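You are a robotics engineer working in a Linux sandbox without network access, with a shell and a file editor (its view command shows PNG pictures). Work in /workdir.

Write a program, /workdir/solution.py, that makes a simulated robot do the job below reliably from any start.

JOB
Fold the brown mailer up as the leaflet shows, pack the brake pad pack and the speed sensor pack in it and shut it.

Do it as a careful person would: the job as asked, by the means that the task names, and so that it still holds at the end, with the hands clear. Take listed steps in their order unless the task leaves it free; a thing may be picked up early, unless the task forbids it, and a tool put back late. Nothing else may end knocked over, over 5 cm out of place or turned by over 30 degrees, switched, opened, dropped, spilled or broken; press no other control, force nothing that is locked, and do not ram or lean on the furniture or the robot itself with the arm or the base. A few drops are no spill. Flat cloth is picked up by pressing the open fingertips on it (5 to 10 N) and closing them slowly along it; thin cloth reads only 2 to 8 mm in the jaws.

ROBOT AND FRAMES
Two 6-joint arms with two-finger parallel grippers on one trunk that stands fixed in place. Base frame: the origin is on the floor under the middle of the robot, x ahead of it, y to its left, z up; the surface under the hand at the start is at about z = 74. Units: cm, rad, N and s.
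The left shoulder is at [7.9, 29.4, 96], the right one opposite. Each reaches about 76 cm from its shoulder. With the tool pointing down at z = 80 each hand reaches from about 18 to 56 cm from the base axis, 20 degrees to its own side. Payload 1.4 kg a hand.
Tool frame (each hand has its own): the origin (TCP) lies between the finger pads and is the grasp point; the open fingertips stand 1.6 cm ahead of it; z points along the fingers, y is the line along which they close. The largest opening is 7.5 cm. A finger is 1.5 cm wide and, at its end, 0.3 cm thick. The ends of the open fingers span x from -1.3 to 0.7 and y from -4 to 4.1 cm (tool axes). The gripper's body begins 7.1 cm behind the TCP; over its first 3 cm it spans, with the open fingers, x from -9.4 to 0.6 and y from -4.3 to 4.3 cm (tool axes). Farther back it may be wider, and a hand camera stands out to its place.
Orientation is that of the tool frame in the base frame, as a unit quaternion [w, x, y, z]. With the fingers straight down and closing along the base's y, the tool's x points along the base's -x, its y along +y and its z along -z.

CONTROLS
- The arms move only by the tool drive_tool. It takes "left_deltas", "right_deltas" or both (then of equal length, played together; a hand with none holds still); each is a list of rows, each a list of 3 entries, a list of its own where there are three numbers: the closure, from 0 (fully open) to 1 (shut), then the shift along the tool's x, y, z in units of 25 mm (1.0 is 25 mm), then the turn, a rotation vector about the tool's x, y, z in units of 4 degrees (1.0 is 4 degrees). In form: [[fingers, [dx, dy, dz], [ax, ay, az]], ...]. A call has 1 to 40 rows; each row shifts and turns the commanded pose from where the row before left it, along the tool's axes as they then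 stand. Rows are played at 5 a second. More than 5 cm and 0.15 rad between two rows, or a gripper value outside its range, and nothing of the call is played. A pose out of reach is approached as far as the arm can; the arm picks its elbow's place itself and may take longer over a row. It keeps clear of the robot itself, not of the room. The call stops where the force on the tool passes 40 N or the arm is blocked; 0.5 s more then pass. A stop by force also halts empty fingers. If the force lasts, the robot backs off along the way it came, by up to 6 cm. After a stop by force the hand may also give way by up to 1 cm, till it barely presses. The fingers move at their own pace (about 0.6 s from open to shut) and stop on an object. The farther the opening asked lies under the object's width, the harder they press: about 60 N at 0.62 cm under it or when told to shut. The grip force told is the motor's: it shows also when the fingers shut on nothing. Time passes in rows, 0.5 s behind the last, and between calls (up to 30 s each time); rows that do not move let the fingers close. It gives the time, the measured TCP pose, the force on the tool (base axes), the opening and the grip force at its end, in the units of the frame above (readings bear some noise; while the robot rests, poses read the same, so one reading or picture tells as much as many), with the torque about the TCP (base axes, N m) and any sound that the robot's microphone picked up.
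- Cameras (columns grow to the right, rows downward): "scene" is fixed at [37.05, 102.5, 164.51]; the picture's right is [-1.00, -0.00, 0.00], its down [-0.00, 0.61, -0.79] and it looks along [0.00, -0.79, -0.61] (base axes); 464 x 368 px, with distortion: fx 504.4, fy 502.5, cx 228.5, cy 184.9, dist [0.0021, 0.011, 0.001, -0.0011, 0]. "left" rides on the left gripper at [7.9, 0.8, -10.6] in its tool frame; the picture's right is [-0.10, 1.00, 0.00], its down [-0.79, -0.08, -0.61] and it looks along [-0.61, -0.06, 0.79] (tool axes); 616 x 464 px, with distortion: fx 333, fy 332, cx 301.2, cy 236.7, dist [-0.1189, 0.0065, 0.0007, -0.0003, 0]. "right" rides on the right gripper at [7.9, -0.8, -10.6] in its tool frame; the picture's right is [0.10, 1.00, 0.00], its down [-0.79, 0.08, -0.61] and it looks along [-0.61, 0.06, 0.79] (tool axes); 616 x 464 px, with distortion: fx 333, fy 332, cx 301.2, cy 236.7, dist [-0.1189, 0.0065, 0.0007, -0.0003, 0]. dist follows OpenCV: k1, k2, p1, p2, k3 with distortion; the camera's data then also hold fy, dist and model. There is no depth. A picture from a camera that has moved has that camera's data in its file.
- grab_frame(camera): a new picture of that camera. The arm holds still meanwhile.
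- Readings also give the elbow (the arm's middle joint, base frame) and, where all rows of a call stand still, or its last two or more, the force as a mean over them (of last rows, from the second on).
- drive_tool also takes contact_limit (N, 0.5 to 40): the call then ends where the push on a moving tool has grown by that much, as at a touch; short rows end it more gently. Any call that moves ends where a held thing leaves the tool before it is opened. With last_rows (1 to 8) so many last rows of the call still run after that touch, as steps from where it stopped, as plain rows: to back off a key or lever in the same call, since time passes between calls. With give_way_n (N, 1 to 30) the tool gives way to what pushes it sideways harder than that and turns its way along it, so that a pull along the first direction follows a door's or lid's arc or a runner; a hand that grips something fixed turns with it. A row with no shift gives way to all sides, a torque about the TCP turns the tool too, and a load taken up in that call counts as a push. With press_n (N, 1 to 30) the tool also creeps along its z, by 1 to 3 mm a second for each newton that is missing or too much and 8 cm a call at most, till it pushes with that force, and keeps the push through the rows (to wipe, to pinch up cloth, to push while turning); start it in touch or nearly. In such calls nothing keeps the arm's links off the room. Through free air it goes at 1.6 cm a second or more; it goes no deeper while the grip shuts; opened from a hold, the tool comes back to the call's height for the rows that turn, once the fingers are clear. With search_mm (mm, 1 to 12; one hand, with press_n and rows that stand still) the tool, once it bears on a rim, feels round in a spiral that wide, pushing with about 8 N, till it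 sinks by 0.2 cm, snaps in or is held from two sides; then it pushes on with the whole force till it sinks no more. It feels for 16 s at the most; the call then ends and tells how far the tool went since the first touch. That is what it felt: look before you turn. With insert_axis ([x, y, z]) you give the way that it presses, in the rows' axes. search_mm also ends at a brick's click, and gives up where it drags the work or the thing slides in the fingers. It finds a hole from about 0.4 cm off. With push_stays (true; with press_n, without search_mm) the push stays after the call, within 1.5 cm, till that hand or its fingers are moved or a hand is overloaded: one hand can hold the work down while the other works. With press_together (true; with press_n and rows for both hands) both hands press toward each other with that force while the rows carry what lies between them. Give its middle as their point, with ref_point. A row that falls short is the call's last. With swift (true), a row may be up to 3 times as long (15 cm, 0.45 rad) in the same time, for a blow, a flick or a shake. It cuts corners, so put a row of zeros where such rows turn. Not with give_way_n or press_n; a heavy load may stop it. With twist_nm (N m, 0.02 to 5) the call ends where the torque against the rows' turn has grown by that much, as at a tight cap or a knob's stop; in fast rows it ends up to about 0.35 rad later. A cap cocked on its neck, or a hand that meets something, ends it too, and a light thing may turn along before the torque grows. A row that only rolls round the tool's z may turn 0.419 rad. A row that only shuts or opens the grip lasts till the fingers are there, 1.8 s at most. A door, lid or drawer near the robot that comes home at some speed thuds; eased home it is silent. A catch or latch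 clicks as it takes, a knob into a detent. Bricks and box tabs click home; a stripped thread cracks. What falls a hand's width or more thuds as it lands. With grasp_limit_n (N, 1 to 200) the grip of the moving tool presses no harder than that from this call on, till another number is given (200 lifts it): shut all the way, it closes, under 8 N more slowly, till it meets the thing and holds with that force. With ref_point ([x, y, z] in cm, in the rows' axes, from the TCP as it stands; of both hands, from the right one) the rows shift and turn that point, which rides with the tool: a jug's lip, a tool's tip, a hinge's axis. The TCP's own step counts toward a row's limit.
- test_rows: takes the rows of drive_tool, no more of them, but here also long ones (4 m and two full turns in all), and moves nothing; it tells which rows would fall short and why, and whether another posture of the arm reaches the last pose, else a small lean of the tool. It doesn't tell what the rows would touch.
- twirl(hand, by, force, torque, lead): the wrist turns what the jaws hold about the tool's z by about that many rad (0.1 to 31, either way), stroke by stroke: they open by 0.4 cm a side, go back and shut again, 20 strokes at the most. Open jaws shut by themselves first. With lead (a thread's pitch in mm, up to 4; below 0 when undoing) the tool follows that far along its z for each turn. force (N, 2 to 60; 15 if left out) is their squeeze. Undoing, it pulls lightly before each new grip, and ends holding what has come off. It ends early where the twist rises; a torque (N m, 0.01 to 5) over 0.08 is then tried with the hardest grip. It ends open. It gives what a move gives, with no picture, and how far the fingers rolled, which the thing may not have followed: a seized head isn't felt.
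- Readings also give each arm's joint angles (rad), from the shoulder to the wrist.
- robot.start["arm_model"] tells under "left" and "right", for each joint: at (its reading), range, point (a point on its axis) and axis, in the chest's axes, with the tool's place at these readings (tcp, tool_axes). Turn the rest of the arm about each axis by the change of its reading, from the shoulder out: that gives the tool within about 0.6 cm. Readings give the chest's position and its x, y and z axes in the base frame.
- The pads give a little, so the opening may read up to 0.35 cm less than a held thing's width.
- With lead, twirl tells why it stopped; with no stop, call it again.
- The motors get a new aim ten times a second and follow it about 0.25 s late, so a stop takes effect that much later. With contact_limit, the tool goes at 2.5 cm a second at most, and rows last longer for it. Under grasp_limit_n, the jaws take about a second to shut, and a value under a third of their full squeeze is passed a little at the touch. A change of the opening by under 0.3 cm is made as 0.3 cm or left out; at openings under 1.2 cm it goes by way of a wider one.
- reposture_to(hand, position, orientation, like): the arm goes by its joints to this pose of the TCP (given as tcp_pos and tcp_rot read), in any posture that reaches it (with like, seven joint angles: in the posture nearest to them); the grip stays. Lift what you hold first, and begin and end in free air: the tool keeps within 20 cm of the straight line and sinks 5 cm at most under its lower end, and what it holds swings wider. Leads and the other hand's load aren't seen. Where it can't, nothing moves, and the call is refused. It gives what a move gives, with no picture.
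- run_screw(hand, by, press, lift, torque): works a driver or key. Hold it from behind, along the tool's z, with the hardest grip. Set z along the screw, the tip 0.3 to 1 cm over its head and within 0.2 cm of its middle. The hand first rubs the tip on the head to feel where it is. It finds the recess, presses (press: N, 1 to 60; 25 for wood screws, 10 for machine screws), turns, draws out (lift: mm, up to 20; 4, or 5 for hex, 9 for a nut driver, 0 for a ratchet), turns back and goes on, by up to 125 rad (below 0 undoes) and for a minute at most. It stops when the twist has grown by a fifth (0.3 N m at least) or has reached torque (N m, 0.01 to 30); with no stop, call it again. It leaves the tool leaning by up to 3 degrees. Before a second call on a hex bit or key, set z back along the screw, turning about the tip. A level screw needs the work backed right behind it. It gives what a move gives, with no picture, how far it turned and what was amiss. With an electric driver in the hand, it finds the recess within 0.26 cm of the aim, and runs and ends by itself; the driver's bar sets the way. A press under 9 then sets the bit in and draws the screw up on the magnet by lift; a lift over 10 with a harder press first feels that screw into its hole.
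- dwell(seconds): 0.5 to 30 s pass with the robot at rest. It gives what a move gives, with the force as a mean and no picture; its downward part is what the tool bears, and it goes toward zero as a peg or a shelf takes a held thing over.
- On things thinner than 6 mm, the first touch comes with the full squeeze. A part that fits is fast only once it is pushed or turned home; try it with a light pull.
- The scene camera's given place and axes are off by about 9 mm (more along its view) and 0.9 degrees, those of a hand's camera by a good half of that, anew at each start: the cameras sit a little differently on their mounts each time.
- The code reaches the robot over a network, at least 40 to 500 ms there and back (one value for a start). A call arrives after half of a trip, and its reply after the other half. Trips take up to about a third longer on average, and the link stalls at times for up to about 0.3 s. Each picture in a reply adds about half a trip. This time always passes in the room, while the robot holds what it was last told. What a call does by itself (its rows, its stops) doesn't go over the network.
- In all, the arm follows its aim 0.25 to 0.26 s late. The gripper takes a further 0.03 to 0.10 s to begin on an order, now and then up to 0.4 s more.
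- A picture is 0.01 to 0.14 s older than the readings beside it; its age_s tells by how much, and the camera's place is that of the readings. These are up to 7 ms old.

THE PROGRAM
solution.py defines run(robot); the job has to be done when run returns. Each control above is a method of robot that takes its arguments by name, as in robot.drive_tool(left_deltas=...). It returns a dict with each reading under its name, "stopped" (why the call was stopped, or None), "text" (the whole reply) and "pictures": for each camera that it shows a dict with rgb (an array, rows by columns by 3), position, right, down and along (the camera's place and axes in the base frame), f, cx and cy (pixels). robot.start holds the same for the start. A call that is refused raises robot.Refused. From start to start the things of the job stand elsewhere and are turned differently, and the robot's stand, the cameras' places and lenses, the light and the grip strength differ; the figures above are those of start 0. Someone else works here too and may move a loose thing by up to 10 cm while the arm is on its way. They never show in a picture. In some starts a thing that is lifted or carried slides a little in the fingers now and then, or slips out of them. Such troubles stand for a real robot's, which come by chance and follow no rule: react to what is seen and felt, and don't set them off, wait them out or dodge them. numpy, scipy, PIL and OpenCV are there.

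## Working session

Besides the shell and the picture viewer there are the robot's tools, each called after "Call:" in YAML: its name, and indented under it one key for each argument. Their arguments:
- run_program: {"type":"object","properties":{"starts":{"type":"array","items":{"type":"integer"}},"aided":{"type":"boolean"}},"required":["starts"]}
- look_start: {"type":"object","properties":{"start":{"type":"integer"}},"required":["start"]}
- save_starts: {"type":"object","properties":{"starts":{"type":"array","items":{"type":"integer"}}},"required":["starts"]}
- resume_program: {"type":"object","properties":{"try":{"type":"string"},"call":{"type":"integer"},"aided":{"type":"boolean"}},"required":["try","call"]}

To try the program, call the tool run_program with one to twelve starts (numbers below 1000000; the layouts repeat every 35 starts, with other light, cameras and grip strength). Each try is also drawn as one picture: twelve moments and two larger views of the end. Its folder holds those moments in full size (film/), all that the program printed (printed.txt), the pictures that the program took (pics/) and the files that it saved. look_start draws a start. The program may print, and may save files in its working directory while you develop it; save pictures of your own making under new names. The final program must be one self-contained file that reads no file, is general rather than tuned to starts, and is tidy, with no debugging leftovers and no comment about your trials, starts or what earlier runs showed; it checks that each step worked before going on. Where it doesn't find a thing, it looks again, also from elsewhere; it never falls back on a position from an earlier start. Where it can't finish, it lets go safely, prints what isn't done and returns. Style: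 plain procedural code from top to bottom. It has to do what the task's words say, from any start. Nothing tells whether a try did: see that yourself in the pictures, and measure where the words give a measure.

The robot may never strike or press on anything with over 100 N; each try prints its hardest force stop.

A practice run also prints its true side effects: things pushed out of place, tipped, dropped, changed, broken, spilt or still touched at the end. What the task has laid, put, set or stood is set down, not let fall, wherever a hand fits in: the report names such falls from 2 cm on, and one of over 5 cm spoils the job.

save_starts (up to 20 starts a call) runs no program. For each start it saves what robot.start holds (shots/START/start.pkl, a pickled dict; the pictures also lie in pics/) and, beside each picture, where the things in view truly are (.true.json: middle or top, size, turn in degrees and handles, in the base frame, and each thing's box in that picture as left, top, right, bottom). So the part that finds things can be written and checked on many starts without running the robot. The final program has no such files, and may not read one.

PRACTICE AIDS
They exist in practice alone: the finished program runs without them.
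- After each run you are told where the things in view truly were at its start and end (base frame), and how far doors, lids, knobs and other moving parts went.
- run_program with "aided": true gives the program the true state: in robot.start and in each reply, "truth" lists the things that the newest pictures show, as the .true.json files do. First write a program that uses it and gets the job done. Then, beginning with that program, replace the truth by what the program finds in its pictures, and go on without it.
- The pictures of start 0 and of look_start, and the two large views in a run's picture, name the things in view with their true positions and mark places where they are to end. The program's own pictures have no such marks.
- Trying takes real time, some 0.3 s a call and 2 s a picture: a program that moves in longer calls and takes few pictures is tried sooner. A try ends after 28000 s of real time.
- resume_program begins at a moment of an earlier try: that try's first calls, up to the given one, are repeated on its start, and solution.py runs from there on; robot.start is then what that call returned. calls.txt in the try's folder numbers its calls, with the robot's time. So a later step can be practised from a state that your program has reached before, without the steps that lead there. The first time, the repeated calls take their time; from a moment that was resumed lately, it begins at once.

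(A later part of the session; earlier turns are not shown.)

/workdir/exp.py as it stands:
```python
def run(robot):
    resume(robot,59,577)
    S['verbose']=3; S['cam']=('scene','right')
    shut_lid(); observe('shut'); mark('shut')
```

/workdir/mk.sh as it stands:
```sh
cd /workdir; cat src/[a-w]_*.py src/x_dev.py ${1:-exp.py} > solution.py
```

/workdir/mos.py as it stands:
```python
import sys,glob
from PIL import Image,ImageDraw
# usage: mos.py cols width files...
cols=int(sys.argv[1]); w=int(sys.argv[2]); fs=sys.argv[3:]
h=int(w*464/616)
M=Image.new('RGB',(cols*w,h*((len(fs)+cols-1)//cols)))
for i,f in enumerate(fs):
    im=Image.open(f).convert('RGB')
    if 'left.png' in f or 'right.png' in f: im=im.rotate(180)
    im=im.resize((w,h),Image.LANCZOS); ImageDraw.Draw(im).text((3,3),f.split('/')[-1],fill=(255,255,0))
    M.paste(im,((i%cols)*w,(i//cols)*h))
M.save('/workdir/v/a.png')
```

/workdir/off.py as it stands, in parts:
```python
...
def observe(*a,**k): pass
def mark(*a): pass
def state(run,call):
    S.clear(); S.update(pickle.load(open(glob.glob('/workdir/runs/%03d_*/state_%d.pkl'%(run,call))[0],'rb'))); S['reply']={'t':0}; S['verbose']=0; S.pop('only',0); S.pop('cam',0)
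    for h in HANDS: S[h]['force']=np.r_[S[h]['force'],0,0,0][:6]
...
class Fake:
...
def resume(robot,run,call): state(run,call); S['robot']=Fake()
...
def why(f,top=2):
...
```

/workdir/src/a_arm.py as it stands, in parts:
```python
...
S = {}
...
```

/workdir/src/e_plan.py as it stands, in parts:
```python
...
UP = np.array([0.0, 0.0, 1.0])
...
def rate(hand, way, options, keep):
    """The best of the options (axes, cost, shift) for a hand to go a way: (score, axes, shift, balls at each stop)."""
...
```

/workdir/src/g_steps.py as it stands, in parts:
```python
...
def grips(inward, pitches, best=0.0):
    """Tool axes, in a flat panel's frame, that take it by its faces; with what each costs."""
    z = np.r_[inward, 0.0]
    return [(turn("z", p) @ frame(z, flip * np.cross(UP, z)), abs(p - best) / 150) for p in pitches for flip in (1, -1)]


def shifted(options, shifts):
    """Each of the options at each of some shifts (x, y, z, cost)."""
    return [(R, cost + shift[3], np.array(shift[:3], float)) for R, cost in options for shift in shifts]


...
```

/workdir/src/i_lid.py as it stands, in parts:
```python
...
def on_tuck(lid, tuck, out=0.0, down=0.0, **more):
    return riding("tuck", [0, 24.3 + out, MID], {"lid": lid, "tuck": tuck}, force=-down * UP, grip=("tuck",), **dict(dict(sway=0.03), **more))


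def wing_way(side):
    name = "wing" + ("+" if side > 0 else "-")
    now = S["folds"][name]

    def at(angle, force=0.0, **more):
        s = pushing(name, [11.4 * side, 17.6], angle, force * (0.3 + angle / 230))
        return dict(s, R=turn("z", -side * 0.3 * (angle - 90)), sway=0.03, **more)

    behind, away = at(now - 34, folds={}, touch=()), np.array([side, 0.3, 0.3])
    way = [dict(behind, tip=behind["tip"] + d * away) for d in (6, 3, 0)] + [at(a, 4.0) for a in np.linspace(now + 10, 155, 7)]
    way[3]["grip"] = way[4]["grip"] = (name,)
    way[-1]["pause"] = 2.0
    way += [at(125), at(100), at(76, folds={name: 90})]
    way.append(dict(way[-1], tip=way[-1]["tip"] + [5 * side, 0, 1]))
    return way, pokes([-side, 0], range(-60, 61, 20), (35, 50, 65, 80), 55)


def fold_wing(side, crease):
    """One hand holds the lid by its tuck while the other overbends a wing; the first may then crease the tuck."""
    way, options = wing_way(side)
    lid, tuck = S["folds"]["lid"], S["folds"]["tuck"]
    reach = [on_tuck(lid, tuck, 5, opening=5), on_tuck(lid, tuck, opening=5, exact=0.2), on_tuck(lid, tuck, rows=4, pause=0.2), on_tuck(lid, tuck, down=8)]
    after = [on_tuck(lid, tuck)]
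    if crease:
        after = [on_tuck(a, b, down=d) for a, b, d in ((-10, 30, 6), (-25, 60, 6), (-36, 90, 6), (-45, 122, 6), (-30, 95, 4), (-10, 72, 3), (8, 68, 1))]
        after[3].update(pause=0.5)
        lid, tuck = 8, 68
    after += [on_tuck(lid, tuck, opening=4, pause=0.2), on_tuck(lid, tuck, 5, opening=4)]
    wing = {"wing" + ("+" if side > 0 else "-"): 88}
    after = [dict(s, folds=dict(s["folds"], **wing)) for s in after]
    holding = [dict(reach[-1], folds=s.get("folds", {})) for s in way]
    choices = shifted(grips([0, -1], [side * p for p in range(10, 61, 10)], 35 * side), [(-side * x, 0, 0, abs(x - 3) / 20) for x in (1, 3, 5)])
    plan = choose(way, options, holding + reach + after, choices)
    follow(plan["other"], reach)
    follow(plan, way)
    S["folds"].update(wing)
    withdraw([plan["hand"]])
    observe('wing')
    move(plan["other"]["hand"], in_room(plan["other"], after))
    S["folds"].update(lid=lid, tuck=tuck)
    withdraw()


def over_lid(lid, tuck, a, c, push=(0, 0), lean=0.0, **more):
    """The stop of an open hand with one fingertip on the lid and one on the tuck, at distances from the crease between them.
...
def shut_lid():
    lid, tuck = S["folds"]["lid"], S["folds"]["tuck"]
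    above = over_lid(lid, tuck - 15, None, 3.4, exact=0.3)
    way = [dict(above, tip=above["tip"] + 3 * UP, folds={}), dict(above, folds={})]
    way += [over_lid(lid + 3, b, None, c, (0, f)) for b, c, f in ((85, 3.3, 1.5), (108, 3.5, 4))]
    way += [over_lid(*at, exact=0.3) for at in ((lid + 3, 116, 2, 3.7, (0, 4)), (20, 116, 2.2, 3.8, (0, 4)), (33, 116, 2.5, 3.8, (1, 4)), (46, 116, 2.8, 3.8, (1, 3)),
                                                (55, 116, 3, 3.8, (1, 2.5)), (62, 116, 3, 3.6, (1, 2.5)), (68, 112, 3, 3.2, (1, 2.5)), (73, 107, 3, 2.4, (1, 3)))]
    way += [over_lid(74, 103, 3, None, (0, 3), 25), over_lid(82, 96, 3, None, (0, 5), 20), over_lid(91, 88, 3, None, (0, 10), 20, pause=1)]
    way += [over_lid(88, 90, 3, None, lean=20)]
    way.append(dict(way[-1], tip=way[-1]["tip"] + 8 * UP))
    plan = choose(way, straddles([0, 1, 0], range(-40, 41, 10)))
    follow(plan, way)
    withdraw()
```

```bash
cd /workdir; cat > t.py <<'EOF'
exec(open('off.py').read().split("if __name__")[0])
state(59,577); S['robot']=Fake()
why(shut_lid,9)
S['box']=np.array([40,0,-90.]); print('std')
why(shut_lid,5)
EOF
python3 t.py | cut -c1-200
```

```text
 left 0.86 tilt20 az0 x[-0.9  0.  -0.3] | 0:joint0.9 q[ 1.3 -0.2 -0.6]; 14:chest0.9
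 left 0.80 tilt30 az0 x[-0.9  0.  -0.5] | 14:chest0.8
 left 0.66 tilt40 az0 x[-0.8  0.  -0.6] | 14:chest0.7
 left -1.32 tilt10 az0 x[-1.   0.  -0.2] | 0:joint-1.3 q[ 1.7 -0.1 -0.6]; 1:joint-1.0 q[ 1.7 -0.1 -0.6]
 right 1.08 tilt40 az180 x[ 0.8  0.  -0.6] | 11:1.2 front/fing; 14:chest1.1
 right 0.92 tilt30 az180 x[ 0.9  0.  -0.5] | 0:joint1.1 q[1.3 0.5 1.2]; 14:chest0.9
 right 0.74 tilt20 az180 x[-0.9  0.   0.3] | 7:joint1.0 q[ 0.1  0.2 -1.9]; 8:joint1.0 q[-0.2  0.1 -1.9]; 10:joint1.0 q[-0.4  0.1 -1.9]; 11:joint0.9 q[-0.2  0.2 -1.9]; 12:joint0.8 q[-0.1  0.2 -1.9]; 13
 right 0.60 tilt30 az180 x[-0.9  0.   0.5] | 4:0.6 wing+/fing; 5:0.7 wing+/fing; 8:0.9 touched/table; 9:0.9 touched/table
 right 0.19 tilt20 az180 x[ 0.9  0.  -0.3] | 0:joint0.2 q[1.5 0.3 1.2]
 right 0.12 tilt10 az180 x[-1.   0.   0.2] | 0:joint0.4 q[ 1.4  0.2 -1.9]; 7:joint0.5 q[ 0.2 -0.  -2. ]; 8:joint0.4 q[-0.  -0.1 -2. ]; 9:joint0.4 q[-0.2 -0.1 -2. ]; 10:joint0.4 q[-0.2 -0.1 -2. ]; 11:j
 right -0.68 tilt0 az0 x[-1.  0.  0.] | 0:joint-0.7 q[ 1.6 -0.  -1.9]; 1:joint0.3 q[ 1.5 -0.  -1.9]; 5:joint0.2 q[ 0.9 -0.1 -2. ]; 6:joint-0.0 q[ 0.6 -0.1 -2. ]; 7:joint-0.2 q[ 0.3 -0.2 -2.1]; 8:joint
 right -0.95 tilt40 az180 x[-0.8  0.   0.6] | 4:0.2 wing+/fing; 5:0.3 wing+/fing; 6:0.3 wing+/fing; 7:0.4 wing+/fing; 8:0.4 wing+/fing; 9:0.2 front/fing; 10:-1.0 inner+/fing; 11:-0.8 inner+/fing; 12:0
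 right -1.35 tilt10 az180 x[ 1.   0.  -0.2] | 0:joint-1.4 q[1.7 0.2 1.1]; 1:joint0.2 q[1.5 0.2 1.1]
std
 left 1.21 tilt40 az0 x[-0.8  0.  -0.6] | 11:1.2 front/fing
 left 0.46 tilt30 az0 x[-0.9  0.  -0.5] | 0:joint0.5 q[ 1.4 -0.4 -1. ]
 left -0.93 tilt30 az0 x[0.9 0.  0.5] | 0:joint0.1 q[ 1.1 -0.5  2. ]; 1:joint0.1 q[ 1.  -0.5  2. ]; 2:joint-0.0 q[ 0.9 -0.5  2. ]; 3:joint-0.0 q[ 0.8 -0.5  2. ]; 4:joint-0.1 q[ 0.9 -0.5  2. ]; 5:joint
 left -0.96 tilt40 az0 x[0.8 0.  0.6] | 0:joint0.1 q[ 0.9 -0.6  2. ]; 1:joint0.1 q[ 0.8 -0.6  2. ]; 2:joint0.0 q[ 0.7 -0.6  2. ]; 3:joint0.0 q[ 0.7 -0.6  2. ]; 4:joint-0.1 q[ 0.7 -0.7  2. ]; 5:joint-0
 left -1.17 tilt20 az0 x[-0.9  0.  -0.3] | 0:joint-1.2 q[ 1.6 -0.3 -0.9]; 1:joint-0.6 q[ 1.6 -0.3 -0.9]
 right 1.21 tilt40 az180 x[ 0.8  0.  -0.6] | 11:1.2 front/fing
 right 0.46 tilt30 az180 x[ 0.9  0.  -0.5] | 0:joint0.5 q[1.4 0.4 1. ]
 right -0.93 tilt30 az180 x[-0.9  0.   0.5] | 0:joint0.1 q[ 1.1  0.5 -2. ]; 1:joint0.1 q[ 1.   0.5 -2. ]; 2:joint-0.0 q[ 0.9  0.5 -2. ]; 3:joint-0.0 q[ 0.8  0.5 -2. ]; 4:joint-0.1 q[ 0.9  0.5 -2. ]; 5
 right -0.95 tilt40 az180 x[-0.8  0.   0.6] | 0:joint0.1 q[ 0.9  0.6 -2. ]; 1:joint0.1 q[ 0.8  0.6 -2. ]; 2:joint0.0 q[ 0.7  0.6 -2. ]; 3:joint0.0 q[ 0.7  0.6 -2. ]; 4:joint-0.1 q[ 0.7  0.7 -2. ]; 5:j
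 right -1.17 tilt20 az180 x[ 0.9  0.  -0.3] | 0:joint-1.2 q[1.6 0.3 0.9]; 1:joint-0.6 q[1.6 0.3 0.9]
```

Call:
resume_program:
  try: "059_start0"
  call: 577
  aided: true

```text
start 0: the program ran to its end; ended at 928 s after 68 calls; force stops 0; side effects: none; picture: runs/061_start0/film.png
truly, at the start (base frame, cm): brown mailer middle [40.3, 8.5, 74.1], turned 168.0 degrees; brake pad pack middle [36.1, 30.3, 74.8], turned 172.0 degrees; brown mailer inside top [40.3, 8.1, 74.3], turned 168.0 degrees; speed sensor pack middle [41.0, -34.0, 74.8], turned -33.0 degrees; brown mailer lid middle [36.9, -8.1, 74.1], turned to -0.0 degrees (shut 90.0, open 0.0); brown mailer right lid wing middle [26.8, -6.1, 74.1], turned to 0.0 degrees (shut 90.0, open 0.0); brown mailer tuck flap middle [35.3, -16.0, 74.1], turned to -0.0 degrees (shut 90.0, open 0.0); brown mailer back wall middle [38.6, 0.1, 74.1], turned to -0.0 degrees (shut 90.0, open 0.0); brown mailer right front ear middle [30.8, 19.0, 74.1], turned to -0.0 degrees (shut 90.0, open 0.0); brown mailer right back ear middle [27.4, 2.5, 74.1], turned to 0.0 degrees (shut 90.0, open 0.0); brown mailer front wall middle [42.1, 16.8, 74.1], turned to 0.0 degrees (shut 90.0, open 0.0); brown mailer left lid wing middle [47.0, -10.3, 74.1], turned to 0.0 degrees (shut 90.0, open 0.0); brown mailer right outer wall middle [28.3, 10.9, 74.1], turned to -0.0 degrees (shut 90.0, open 0.0); brown mailer right wall top middle [25.2, 11.6, 74.1], turned to -0.0 degrees (shut 90.0, open 0.0); brown mailer right inner wall middle [22.1, 12.2, 74.1], turned to 0.0 degrees (shut 90.0, open 0.0); brown mailer left back ear middle [49.9, -2.1, 74.1], turned to 0.0 degrees (shut 90.0, open 0.0)
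truly, at the end (base frame, cm): brown mailer middle [32.5, -4.1, 74.1], turned -80.0 degrees; brake pad pack middle [33.7, -1.3, 75.1], turned -170.0 degrees; brown mailer inside top [32.9, -4.1, 74.3], turned -80.0 degrees; speed sensor pack middle [34.3, -7.9, 75.1], turned 10.0 degrees; brown mailer right lid wing middle [34.4, -12.3, 83.1], turned to 86.3 degrees (shut 90.0, open 0.0); brown mailer right wall top middle [34.1, -13.0, 80.0], turned to 88.0 degrees (shut 90.0, open 0.0); brown mailer right outer wall middle [34.1, -13.4, 77.1], turned to 89.5 degrees (shut 90.0, open 0.0); brown mailer tuck flap middle [29.1, -4.7, 87.4], turned to 80.9 degrees (shut 90.0, open 0.0); brown mailer right inner wall middle [34.0, -12.7, 77.1], turned to 91.3 degrees (shut 90.0, open 0.0); brown mailer left lid wing middle [31.6, 3.8, 83.1], turned to 95.1 degrees (shut 90.0, open 0.0); brown mailer lid middle [34.6, -3.8, 84.3], turned to 36.7 degrees (shut 90.0, open 0.0); brown mailer left wall top middle [31.0, 4.7, 80.0], turned to 82.4 degrees (shut 90.0, open 0.0); brown mailer front wall middle [26.9, -5.1, 77.0], turned to 89.4 degrees (shut 90.0, open 0.0); brown mailer left outer wall middle [30.9, 5.1, 77.1], turned to 89.6 degrees (shut 90.0, open 0.0); brown mailer left inner wall middle [31.0, 4.4, 77.2], turned to 96.8 degrees (shut 90.0, open 0.0); brown mailer back wall middle [38.0, -3.2, 77.1], turned to 91.2 degrees (shut 90.0, open 0.0)
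truly, parts that move: brown mailer lid turns from 90 (shut) to 0 (open) degrees: -0 at the start, -1.1 to 68.6 on the way, 36.7 at the end; brown mailer right lid wing turns from 90 (shut) to 0 (open) degrees: 0 at the start, 0 to 88.2 on the way, 86.3 at the end; brown mailer tuck flap turns from 90 (shut) to 0 (open) degrees: -0 at the start, -0 to 140.3 on the way, 80.9 at the end; brown mailer back wall turns from 90 (shut) to 0 (open) degrees: -0 at the start, -0 to 91.3 on the way, 91.2 at the end; brown mailer right front ear turns from 90 (shut) to 0 (open) degrees: -0 at the start, -0 to 89.5 on the way, 89.5 at the end; brown mailer right back ear turns from 90 (shut) to 0 (open) degrees: 0 at the start, 0 to 89.5 on the way, 89.5 at the end; brown mailer front wall turns from 90 (shut) to 0 (open) degrees: 0 at the start, 0 to 90.9 on the way, 89.4 at the end; brown mailer left lid wing turns from 90 (shut) to 0 (open) degrees: 0 at the start, 0 to 95.3 on the way, 95.1 at the end
.9 ] op 3.6
t884   TRUE  [ 35.77  -2.9  282.45] e0.07 lid=4 tuck=121
t885 STOP stopped in row 1 (right hand): the held thing left the tool; the commanded  []
t890 [-0.    1.08 13.98] r tip [ 0.55  1.01 13.88] pull [ -1 -49  30  -8  -2 -19] F [-2.46  3.8  -1.4 ] op 3.6
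t890   TRUE  [ 35.73  -3.42 281.97] e0.07 back=91 lid=21 tuck=118
t894 [ 0.   -0.53 12.61] r tip [ 0.07 -0.28 12.69] pull [ 20 -34   6  34   4 -16] F [ 0.92 -1.42 -2.4 ] op 3.63
t894   TRUE  [ 34.98  -3.26 282.6 ] e0.06 lid=27 tuck=126
t896 [ 0.   -1.76 10.94] r tip [ 0.04 -0.5  11.92] pull [ 15 -16  48   4 -37  -2] F [-0.28  5.89  3.6 ] op 3.78
t896   TRUE  [ 34.97  -3.28 282.51] e0.07 tuck=133
t898 [ 0.   -2.37  9.65] r tip [-0.12 -0.08 11.39] pull [ 18  29  47  45 -25  -2] F [1.78 2.59 9.5 ] op 3.84
t898   TRUE  [ 34.96  -3.28 282.52] e0.08 lid=31 tuck=140 top+=89 inner+=91
t900 [ 0.   -2.75  8.74] r tip [-0.12 -1.11  9.9 ] pull [ 18  24  42  38 -32 -30] F [1.9  2.66 7.4 ] op 3.81
t900   TRUE  [ 34.85  -3.33 282.28] e0.08 lid=42 tuck=136 wing+=87
t902 [ 0.   -3.12  8.04] r tip [-0.09 -1.64  9.17] pull [ 16  29  35  85  10 -37] F [1.3  2.28 8.3 ] op 3.81
t902   TRUE  [ 34.71  -3.38 282.11] e0.09 lid=50
t904 STOP stopped in row 3 (right hand): the held thing left the tool; the commanded  []
t907 [-0.   -3.41  7.67] r tip [ 0.03 -3.26  7.73] pull [  4 -11  25 108  24  -7] F [-1.83  5.81 -1.5 ] op 3.38
t907   TRUE  [ 34.07  -3.65 281.74] e0.09 lid=69
t909 [-0.   -5.08  6.88] r tip [-0.06 -4.37  7.67] pull [  9  -2  25  81  16 -36] F [-1.4   8.28  0.3 ] op 7.16
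t909   TRUE  [ 33.49  -3.75 281.42] e0.11 lid=57 tuck=99
t911 [-0.   -5.46  6.08] r tip [-0.15 -3.56  7.22] pull [  0  48   6 139  15 -47] F [ 1.81 -6.83  9.3 ] op 6.88
t911   TRUE  [ 33.61  -3.62 280.53] e0.10 lid=60 tuck=108
t914 [ 0.   -5.57  4.83] r tip [-0.32 -3.01  6.23] pull [ 18  60  56 184  -7 -47] F [ 1.55  1.51 18.  ] op 7.01
t914   TRUE  [ 33.6   -3.61 280.57] e0.10 front=89 lid=64 tuck=116
t916 [-0.   -5.56  5.25] r tip [-0.34 -3.82  6.92] pull [ 13  -4  18  70  30 -26] F [-0.43  6.12 -2.1 ] op 7.01
t916   TRUE  [ 32.75  -4.1  280.17] e0.10 lid=61 tuck=114
t919 [-0.   -5.56 13.25] r tip [-0.15 -5.67 13.46] pull [  5 -20 -25  27  15 -12] F [-0.04  0.31 -6.3 ] op 6.97
t919   TRUE  [ 32.51  -4.14 279.84] e0.11 lid=37 tuck=81
t927   TRUE shut [ 32.51  -4.14 279.84] e0.11 front=89 back=91 lid=37 tuck=81 fe+?=90 be+=90 wing+=86 outer+=90 top+=88 inner+=91 fe-=90 be-?=90 wing-=95 outer-=90 top-=82 inner-=97
t927 MARK shut call 645
```

```bash
cd /workdir; python3 - <<'EOF'
s=open('src/i_lid.py').read()
s=s.replace('''np.linspace(now + 10, 155, 7)]
    way[3]["grip"] = way[4]["grip"] = (name,)
    way[-1]["pause"] = 2.0
    way += [at(125), at(100), at(76, folds={name: 90})]''','''np.linspace(now + 10, 158, 7)]
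    way[3]["grip"] = way[4]["grip"] = (name,)
    way.append(at(168, 8.0, pause=1.0, touch=(name, "lid")))
    way += [at(140), at(110), at(82, folds={name: 96})]''')
a=s.index('        after = [on_tuck(a, b, down=d)'); b=s.index('    after += [on_tuck(lid, tuck, opening=4')
s=s[:a]+'''        after = [on_tuck(0, b, down=d) for b, d in ((25, 6), (50, 6), (72, 6), (90, 6), (68, 4), (48, 1))]
        after[3].update(pause=1.0, exact=0.3)
        lid, tuck = 0, 48
'''+s[b:]
s=s.replace('"-"): 88}','"-"): 96}')
a=s.index('    above = over_lid(lid, tuck - 15'); b=s.index('    way += [over_lid(88, 90')
s=s[:a]+'''    above = over_lid(lid, tuck - 12, None, 3.8, lean=10, exact=0.3)
    way = [dict(above, tip=above["tip"] + 2 * UP, folds={}), dict(above, folds={})]
    way += [over_lid(lid + a, b, None, c, (0, f), 10) for a, b, c, f in ((3, 65, 3.8, 1.5), (5, 85, 3.6, 3), (4, 106, 3.6, 4))]
    way += [over_lid(*at, exact=0.3) for at in ((lid + 3, 112, 2, 3.7, (0, 4)), (20, 113, 2.2, 3.7, (0, 3)), (33, 113, 2.5, 3.7, (0, 3)), (46, 113, 2.8, 3.7, (0, 2)),
                                                (55, 113, 3, 3.7, (0, 2)), (64, 113, 3, 3.6, (0, 2)), (72, 113, 3, 3.4, (0, 2)))]
    way += [over_lid(75, 103, 3, 3, (0, 3), step=0.2), over_lid(78, 100, 3, None, (0, 4), 18, step=0.25)]
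    way += [over_lid(84, 96, 3, None, (0, 5), 15), over_lid(91, 88, 3, None, (0, 10), 15, pause=1)]
'''+s[b:]
s=s.replace('over_lid(88, 90, 3, None, lean=20)','over_lid(88, 90, 3, None, lean=15)')
open('src/i_lid.py','w').write(s)
EOF
cat > exp.py <<'EOF'
def run(robot):
    resume(robot,59,536)
    fold_wing(1,False); observe('w1'); mark('w1')
    fold_wing(-1,True); observe('w2'); mark('w2')
    S['verbose']=3; S['cam']=('scene','right')
    shut_lid(); observe('shut'); mark('shut')
EOF
python3 off.py 2>&1 | cut -c1-250 | tail -8 && sh mk.sh
```

```text
                                                 ~~~^^^^^^^^
  File "<string>", line 4, in run
  File "all", line 1132, in fold_wing
  File "/workdir/off.py", line 21, in choose
    try: return _choose(way,options,*a,**k)
                ~~~~~~~^^^^^^^^^^^^^^^^^^^^
  File "all", line 670, in choose
Hitch: the hands find no room for this
```

```bash
cd /workdir; cat > t.py <<'EOF'
exec(open('off.py').read().split("if __name__")[0])
state(59,557); S['robot']=Fake()
why(lambda:fold_wing(-1,True),2)
S['box']=np.array([44,0,-90.]); print('std')
why(lambda:fold_wing(-1,True),2)
EOF
python3 t.py | cut -c1-200
```

```text
 left 1.78 tilt65 az40 x[ 0.6 -0.8  0. ] | 0:joint1.8 q[ 1.2 -1.1 -0.1]; 2:2.0 wing-/fing; 9:1.8 lid/fing
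 left 1.67 tilt50 az40 x[ 0.6 -0.8  0. ] | 0:joint1.7 q[ 1.2 -0.9  0. ]; 2:1.9 wing-/fing; 5:1.9 touched/table; 9:1.7 lid/fing
 other:
 right -0.79 tilt90 az-110 x[ 0.9 -0.3  0. ] | 15:joint-0.3 q[1.5 0.3 1. ]; 22:joint-0.8 q[-1.6 -0.6  1.6]
std
 left 1.22 tilt65 az40 x[ 0.4 -0.8 -0.5] | 0:joint1.2 q[ 1.2 -1.1 -0.5]; 2:1.4 wing-/fing
 left 1.11 tilt65 az40 x[ 0.  -0.6 -0.8] | 2:1.1 wing-/fing
 other:
 right -0.34 tilt90 az-140 x[-0.6  0.8  0. ] | 22:-0.3 wing+/fing; 25:-0.2 wing+/fing
```

```bash
cd /workdir; cat > t.py <<'EOF'
exec(open('off.py').read().split("if __name__")[0])
state(59,557); S['robot']=Fake(); S['packs']={}
for wing in (0,96):
 S['folds'].update({'wing-':wing,'wing+':96}); print('holder side wing',wing)
 for pitch in (20,30,40,50,60,70):
  opt=shifted(grips([0,-1],[pitch]),[(-1,0,0,0),(-3,0,0,0),(-5,0,0,0),(-5,.7,0,0)])
  line='  pitch %d: '%pitch
  for bx in (41,44,47,50):
    row=[]
    for T in (80,90,100,110):
        S['box']=np.array([41,0,-90.])
        way=[on_tuck(0,0,4,opening=4),on_tuck(0,0),on_tuck(0,T/2,down=5,box=np.array([(41+bx)/2,0,-90])),on_tuck(0,T,down=5,box=np.array([bx,0,-90]))]
        r=rate('left',way,opt,1)
        row.append('%3.1f'%r[0]['score'] if r else ' . ')
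    line+='| %d: '%bx+' '.join(row)
  print(line)
EOF
python3 t.py | cut -c1-200
```

```text
holder side wing 0
  pitch 20: | 41: 0.6  .   .   . | 44: 0.6  .   .   . | 47: 0.6  .   .   . | 50: 0.6 0.3  .   . 
  pitch 30: | 41: 1.0  .   .   . | 44: 1.0  .   .   . | 47: 1.0 0.2  .   . | 50: 1.0 0.6  .   . 
  pitch 40: | 41: 1.0  .   .   . | 44: 1.0  .   .   . | 47: 1.0 0.3  .   . | 50: 1.0 0.6  .   . 
  pitch 50: | 41: 0.9  .   .   . | 44: 1.0  .   .   . | 47: 1.0 0.3  .   . | 50: 1.0 0.9  .   . 
  pitch 60: | 41: 0.6  .   .   . | 44: 1.0  .   .   . | 47: 1.0 0.1  .   . | 50: 1.0 0.6  .   . 
  pitch 70: | 41: 0.6  .   .   . | 44: 1.0  .   .   . | 47: 1.0 0.4  .   . | 50: 1.0 0.8  .   . 
holder side wing 96
  pitch 20: | 41: 0.6  .   .   . | 44: 0.6  .   .   . | 47: 0.6  .   .   . | 50: 0.6 0.3  .   . 
  pitch 30: | 41: 1.0  .   .   . | 44: 1.0  .   .   . | 47: 1.0 0.2  .   . | 50: 1.0 0.6  .   . 
  pitch 40: | 41: 1.0  .   .   . | 44: 1.0  .   .   . | 47: 1.0 0.0  .   . | 50: 1.0 0.5  .   . 
  pitch 50: | 41: 0.9  .   .   . | 44: 1.0  .   .   . | 47: 1.0 0.3  .   . | 50: 1.0 0.5  .   . 
  pitch 60: | 41: 0.6  .   .   . | 44: 1.0  .   .   . | 47: 1.0  .   .   . | 50: 1.0 0.3  .   . 
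  pitch 70: | 41: 0.4  .   .   . | 44: 1.0  .   .   . | 47: 1.0 0.1  .   . | 50: 1.0 0.5  .   . 
```

```bash
cd /workdir; sed -i 's/((25, 6), (50, 6), (72, 6), (90, 6), (68, 4), (48, 1))/((25, 6), (50, 6), (70, 6), (83, 6), (64, 4), (44, 1))/; s/lid, tuck = 0, 48/lid, tuck = 0, 44/' src/i_lid.py; python3 off.py 2>&1 | cut -c1-150 | grep -v " tip " | tail -8 && sh mk.sh
```

```text
t0 plan right 1.00 tilt50 az140 x[-0.6 -0.8 -0. ] | other [-3.  0.  0.] tilt90 az-50 x[-0.8 -0.6  0. ]
t30 plan left 0.88 tilt50 az40 x[ 0.6 -0.8  0. ] | other [1. 0. 0.] tilt90 az-120 x[ 0.9 -0.5  0. ]
t64 plan right 0.03 tilt20 az180 x[ 0.9  0.  -0.3] 
dry ok 0.6s cpu
```

```bash
cd /workdir; cat > t.py <<'EOF'
exec(open('off.py').read().split("if __name__")[0])
state(59,557); S['robot']=Fake(); S['packs']={}
S['folds'].update({'wing-':96,'wing+':96,'tuck':44})
for bx in (41,38):
    S['box']=np.array([bx,0,-90.]); print(bx)
    why(shut_lid,2)
EOF
python3 t.py | cut -c1-200
```

```text
41
 left -0.15 tilt20 az0 x[-0.9  0.  -0.3] | 0:joint0.4 q[ 1.3 -0.2 -0.9]; 5:joint0.1 q[ 1.5 -0.4 -0.9]; 11:0.5 front/fing; 12:-0.2 front/fing
 left -0.19 tilt30 az0 x[-0.9  0.  -0.5] | 11:0.5 front/fing; 12:-0.2 front/fing
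 right -0.15 tilt20 az180 x[ 0.9  0.  -0.3] | 0:joint0.4 q[1.3 0.2 0.9]; 5:joint0.1 q[1.5 0.4 0.9]; 11:0.5 front/fing; 12:-0.2 front/fing
 right -0.19 tilt30 az180 x[ 0.9  0.  -0.5] | 11:0.5 front/fing; 12:-0.2 front/fing
38
 left -0.15 tilt20 az0 x[-0.9  0.  -0.3] | 11:0.5 front/fing; 12:-0.2 front/fing
 left -0.19 tilt30 az0 x[-0.9  0.  -0.5] | 11:0.5 front/fing; 12:-0.2 front/fing
 right -0.15 tilt20 az180 x[ 0.9  0.  -0.3] | 11:0.5 front/fing; 12:-0.2 front/fing
 right -0.19 tilt30 az180 x[ 0.9  0.  -0.5] | 11:0.5 front/fing; 12:-0.2 front/fing
```

```bash
cd /workdir; python3 - <<'EOF'
s=open('src/i_lid.py').read()
s=s.replace("((lid + 3, 112, 2, 3.7, (0, 4)), (20, 113, 2.2, 3.7, (0, 3)),","((14, 112, 2, 3.7, (0, 4)), (23, 113, 2.2, 3.7, (0, 3)),")
s=s.replace("(64, 113, 3, 3.6, (0, 2)), (72, 113, 3, 3.4, (0, 2)))]","(64, 113, 3, 3.5, (0, 2)), (72, 113, 3, 3.1, (0, 2)))]")
s=s.replace("over_lid(75, 103, 3, 3, (0, 3), step=0.2)","over_lid(75, 103, 3, 2.4, (0, 3), step=0.2)")
s=s.replace("(4, 106, 3.6, 4))]","(6, 104, 3.6, 4))]")
open('src/i_lid.py','w').write(s)
EOF
python3 t.py | cut -c1-200;  python3 off.py 2>&1 | cut -c1-150 | grep -v " tip " | tail -8 && sh mk.sh
```

```text
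41
 left 0.59 tilt30 az0 x[-0.9  0.  -0.5] | 12:0.6 front/fing
 left 0.55 tilt40 az0 x[-0.8  0.  -0.6] | 12:0.5 front/fing
 right 0.59 tilt30 az180 x[ 0.9  0.  -0.5] | 12:0.6 front/fing
 right 0.55 tilt40 az180 x[ 0.8  0.  -0.6] | 12:0.5 front/fing
38
 left 0.65 tilt20 az0 x[-0.9  0.  -0.3] | 12:0.7 front/fing
 left 0.59 tilt30 az0 x[-0.9  0.  -0.5] | 12:0.6 front/fing
 right 0.65 tilt20 az180 x[ 0.9  0.  -0.3] | 12:0.7 front/fing
 right 0.59 tilt30 az180 x[ 0.9  0.  -0.5] | 12:0.6 front/fing
t0 plan right 1.00 tilt50 az140 x[-0.6 -0.8 -0. ] | other [-3.  0.  0.] tilt90 az-50 x[-0.8 -0.6  0. ]
t30 plan left 0.88 tilt50 az40 x[ 0.6 -0.8  0. ] | other [1. 0. 0.] tilt90 az-120 x[ 0.9 -0.5  0. ]
t64 plan right 0.84 tilt20 az180 x[ 0.9  0.  -0.3] 
dry ok 0.6s cpu
```

Call:
resume_program:
  try: "059_start0"
  call: 536
  aided: true

```text
start 0: the program ran to its end; ended at 922 s after 116 calls; force stops 1, the hardest at 40 N; side effects: none; picture: runs/062_start0/film.png
truly, at the start (base frame, cm): brown mailer middle [40.3, 8.5, 74.1], turned 168.0 degrees; brake pad pack middle [36.1, 30.3, 74.8], turned 172.0 degrees; brown mailer inside top [40.3, 8.1, 74.3], turned 168.0 degrees; speed sensor pack middle [41.0, -34.0, 74.8], turned -33.0 degrees; brown mailer lid middle [36.9, -8.1, 74.1], turned to -0.0 degrees (shut 90.0, open 0.0); brown mailer right lid wing middle [26.8, -6.1, 74.1], turned to 0.0 degrees (shut 90.0, open 0.0); brown mailer tuck flap middle [35.3, -16.0, 74.1], turned to -0.0 degrees (shut 90.0, open 0.0); brown mailer back wall middle [38.6, 0.1, 74.1], turned to -0.0 degrees (shut 90.0, open 0.0); brown mailer right front ear middle [30.8, 19.0, 74.1], turned to -0.0 degrees (shut 90.0, open 0.0); brown mailer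 right back ear middle [27.4, 2.5, 74.1], turned to 0.0 degrees (shut 90.0, open 0.0); brown mailer front wall middle [42.1, 16.8, 74.1], turned to 0.0 degrees (shut 90.0, open 0.0); brown mailer left lid wing middle [47.0, -10.3, 74.1], turned to 0.0 degrees (shut 90.0, open 0.0); brown mailer right outer wall middle [28.3, 10.9, 74.1], turned to -0.0 degrees (shut 90.0, open 0.0); brown mailer right wall top middle [25.2, 11.6, 74.1], turned to -0.0 degrees (shut 90.0, open 0.0); brown mailer right inner wall middle [22.1, 12.2, 74.1], turned to 0.0 degrees (shut 90.0, open 0.0); brown mailer left back ear middle [49.9, -2.1, 74.1], turned to 0.0 degrees (shut 90.0, open 0.0)
truly, at the end (base frame, cm): brown mailer middle [49.2, -4.7, 74.1], turned -95.0 degrees; brake pad pack middle [36.1, 30.0, 74.8], turned 173.0 degrees; speed sensor pack middle [48.3, -7.1, 75.1], turned -8.0 degrees; brown mailer right lid wing middle [48.7, -12.8, 82.5], turned to 93.4 degrees (shut 90.0, open 0.0); brown mailer right wall top middle [48.5, -13.7, 80.0], turned to 82.7 degrees (shut 90.0, open 0.0); brown mailer tuck flap middle [44.6, -4.3, 87.7], turned to 49.3 degrees (shut 90.0, open 0.0); brown mailer right outer wall middle [48.5, -14.0, 77.1], turned to 89.6 degrees (shut 90.0, open 0.0); brown mailer right inner wall middle [48.5, -13.3, 77.2], turned to 96.5 degrees (shut 90.0, open 0.0); brown mailer front wall middle [43.6, -4.2, 77.0], turned to 89.6 degrees (shut 90.0, open 0.0); brown mailer lid middle [50.9, -4.8, 83.9], turned to 42.8 degrees (shut 90.0, open 0.0); brown mailer left lid wing middle [50.0, 3.6, 82.5], turned to 87.5 degrees (shut 90.0, open 0.0); brown mailer left wall top middle [49.9, 4.3, 80.0], turned to 82.4 degrees (shut 90.0, open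 0.0); brown mailer left outer wall middle [50.0, 4.6, 77.1], turned to 89.6 degrees (shut 90.0, open 0.0)
truly, parts that move: brown mailer lid turns from 90 (shut) to 0 (open) degrees: -0 at the start, -1.3 to 76 on the way, 42.8 at the end; brown mailer right lid wing turns from 90 (shut) to 0 (open) degrees: 0 at the start, -0.4 to 172 on the way, 93.4 at the end; brown mailer tuck flap turns from 90 (shut) to 0 (open) degrees: -0 at the start, -0.2 to 92.3 on the way, 49.3 at the end; brown mailer back wall turns from 90 (shut) to 0 (open) degrees: -0 at the start, -0 to 91.3 on the way, 91.3 at the end; brown mailer right front ear turns from 90 (shut) to 0 (open) degrees: -0 at the start, -0 to 89.5 on the way, 89.5 at the end; brown mailer right back ear turns from 90 (shut) to 0 (open) degrees: 0 at the start, 0 to 89.5 on the way, 89.5 at the end; brown mailer front wall turns from 90 (shut) to 0 (open) degrees: 0 at the start, 0 to 89.6 on the way, 89.6 at the end; brown mailer left lid wing turns from 90 (shut) to 0 (open) degrees: 0 at the start, 0 to 158.9 on the way, 87.5 at the end
=68
t881 [-0.    4.43 16.36] r tip [ 0.35  3.46 16.57] pull [  2  54  31 -45   3  22] F [ 0.62 -0.26  9.8 ] op 6.97
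t881   TRUE  [ 43.31  -4.5  266.1 ] e0.07 lid=17 tuck=84
t882 [ 0.    1.69 14.6 ] r tip [ 0.36  0.43 14.69] pull [  5  48  30 -10  -1  -5] F [ 1.28 -1.12  6.7 ] op 3.69
t882   TRUE  [ 43.32  -4.49 266.05] e0.07 lid=28 tuck=91
t884 [-0.    0.45 13.77] r tip [ 0.25 -1.22 13.47] pull [  1 -12  22 -61 -44  -4] F [-5.58  8.24  3.5 ] op 3.69
t884   TRUE  [ 44.51  -4.3  265.26] e0.18 lid=40 tuck=74 wing-=87
t886 [ 0.   -0.75 12.63] r tip [ 0.21 -1.91 11.99] pull [  4 -21  25 -41 -43   1] F [-4.94  7.78  1.7 ] op 3.69
t886   TRUE  [ 44.99  -4.47 264.31] e0.06 lid=51 tuck=69
t888 [-0.   -1.98 10.92] r tip [ 0.   -1.77 10.99] pull [  6 -19  19 -29 -23 -11] F [-5.09  6.97  0.  ] op 4.0
t888   TRUE  [ 46.4   -4.47 262.69] e0.07 lid=56 tuck=64
t891 [-0.   -2.58  9.61] r tip [ 0.15 -2.73  9.41] pull [  8 -23  19 -27 -26   7] F [-4.75  6.49 -0.3 ] op 4.0
t891   TRUE  [ 46.34  -4.55 263.4 ] e0.07 lid=65 tuck=59
t896 [ 0.   -3.05  8.38] r tip [ 0.31 -3.32  8.2 ] pull [ -2 -22 -14 -15 -17   8] F [-1.88  1.17 -5.3 ] op 4.0
t896   TRUE  [ 46.36  -4.6  263.65] e0.06 lid=72 tuck=55
t900 [ 0.   -3.32  7.35] r tip [ 0.22 -3.28  7.29] pull [ -6 -19 -21  39 -12  -6] F [-0.07 -1.91 -5.4 ] op 3.69
t900   TRUE  [ 47.53  -4.63 263.22] e0.07 
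t903 [ 0.   -3.64  7.23] r tip [ 0.57 -4.57  6.59] pull [ -8  30 -18  27  21 -21] F [ 5.08 -6.87  0.7 ] op 3.69
t903   TRUE  [ 47.78  -4.7  263.37] e0.06 
t906 [ 0.   -5.49  6.63] r tip [ 1.18 -6.8   5.34] pull [ -4  28 -19  19  18 -13] F [ 5.73 -7.63  0.7 ] op 7.01
t906   TRUE  [ 49.22  -4.69 265.4 ] e0.06 lid=43 tuck=49
t908 [ 0.   -5.69  5.99] r tip [ 1.11 -6.87  4.55] pull [ -5  27 -19   8  19   8] F [ 4.36 -6.52  1.6 ] op 7.01
t908   TRUE  [ 49.22  -4.69 265.4 ] e0.06 
t910 [-0.   -5.74  5.01] r tip [ 1.51 -7.37  3.41] pull [  8  27  10 -14 -17 -17] F [ 1.92 -0.27  3.1 ] op 7.01
t910   TRUE  [ 49.23  -4.69 265.37] e0.07 
t912 [ 0.   -5.73  5.43] r tip [ 0.02 -5.55  5.57] pull [  7 -28 -16 -27 -17  12] F [ 1.35  0.79 -4.7 ] op 7.01
t912   TRUE  [ 49.23  -4.69 265.37] e0.07 
t916 [ 0.   -5.73 13.43] r tip [ 0.01 -5.69 13.46] pull [  1 -27 -23  28  19 -13] F [-0.37 -0.43 -5.8 ] op 7.01
t916   TRUE  [ 49.23  -4.69 265.37] e0.07 
t922   TRUE shut [ 49.22  -4.7  265.38] e0.07 front=90 back=91 lid=43 tuck=49 fe+?=90 be+?=90 wing+=93 outer+=90 top+=83 inner+=96 fe-?=90 be-?=90 wing-=88 outer-=90 top-=82 inner-=97
t922 MARK shut call 652
```

```bash
cd /workdir; head -24 runs/062_start0/printed.txt | cut -c1-200; sed -n '553,562p' runs/059_start0/calls.txt; python3 mos.py 3 520 runs/059_start0/pics/557_right.png runs/059_start0/pics/559_left.png runs/059_start0/film/04*
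```

```text
t783 plan right 1.00 tilt50 az140 x[-0.6 -0.8 -0. ] | other [-3.  0.  0.] tilt90 az-50 x[-0.8 -0.6  0. ]
t810   TRUE wing [ 41.6   -3.36 271.55] e0.16 front=89 back=90 fe+?=90 be+?=90 wing+=94 outer+=90 top+=83 inner+=96 fe-?=90 be-=90 outer-=90 top-=82 inner-=97
t818   TRUE w1 [ 41.62  -4.2  269.59] e0.07 front=89 back=90 fe+=90 be+?=90 wing+=94 outer+=90 top+=83 inner+=96 fe-?=90 be-?=90 outer-=90 top-=82 inner-=97
t818 MARK w1 call 555
t818 plan left 0.29 tilt50 az40 x[ 0.6 -0.8  0. ] | other [1. 0. 0.] tilt90 az-120 x[ 0.9 -0.5  0. ]
t849   TRUE wing [ 42.77  -4.52 267.09] e0.07 front=90 back=90 tuck=2 fe+?=90 be+=90 wing+=94 outer+=90 top+=83 inner+=96 fe-?=90 be-?=90 wing-=86 outer-=90 top-=82 inner-=97
t865   TRUE w2 [ 43.32  -4.5  266.04] e0.06 front=90 back=90 tuck=43 fe+?=90 be+?=90 wing+=94 outer+=90 top+=83 inner+=96 fe-=90 be-?=90 wing-=86 outer-=90 top-=82 inner-=97
t865 MARK w2 call 581
t865 plan right 0.38 tilt20 az180 x[ 0.9  0.  -0.3] 
t876 [ 0.    7.19 20.88] r tip [-0.    7.33 21.07] pull [  4 -35  11 -20   0  10] F [-8.84 14.93  4.7 ] op 6.97
t876   TRUE  [ 43.31  -4.5  266.08] e0.07 
t877 [ 0.    4.96 19.06] r tip [ 0.37  5.32 18.97] pull [ 14 -23  20 -13 -16 -24] F [-4.98 12.69  5.6 ] op 6.97
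t877   TRUE  [ 43.31  -4.5  266.09] e0.07 lid=9 tuck=50
t879 [-0.    4.45 17.62] r tip [ 0.41  4.06 17.58] pull [  7  -7  20 -23  24 -12] F [-5.4  11.56  5.6 ] op 6.97
t879   TRUE  [ 43.31  -4.5  266.07] e0.07 lid=14 tuck=68
t881 [-0.    4.43 16.36] r tip [ 0.35  3.46 16.57] pull [  2  54  31 -45   3  22] F [ 0.62 -0.26  9.8 ] op 6.97
t881   TRUE  [ 43.31  -4.5  266.1 ] e0.07 lid=17 tuck=84
t882 [ 0.    1.69 14.6 ] r tip [ 0.36  0.43 14.69] pull [  5  48  30 -10  -1  -5] F [ 1.28 -1.12  6.7 ] op 3.69
t882   TRUE  [ 43.32  -4.49 266.05] e0.07 lid=28 tuck=91
t884 [-0.    0.45 13.77] r tip [ 0.25 -1.22 13.47] pull [  1 -12  22 -61 -44  -4] F [-5.58  8.24  3.5 ] op 3.69
t884   TRUE  [ 44.51  -4.3  265.26] e0.18 lid=40 tuck=74 wing-=87
t886 [ 0.   -0.75 12.63] r tip [ 0.21 -1.91 11.99] pull [  4 -21  25 -41 -43   1] F [-4.94  7.78  1.7 ] op 3.69
t886   TRUE  [ 44.99  -4.47 264.31] e0.06 lid=51 tuck=69
t888 [-0.   -1.98 10.92] r tip [ 0.   -1.77 10.99] pull [  6 -19  19 -29 -23 -11] F [-5.09  6.97  0.  ] op 4.0
553 817.1 s drive_tool
554 823.1 s drive_tool
555 823.3 s grab_frame
556 823.5 s grab_frame
557 823.7 s grab_frame
558 828.6 s drive_tool
559 828.8 s grab_frame
560 830.3 s drive_tool
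561 831.9 s drive_tool
562 833.1 s drive_tool
```

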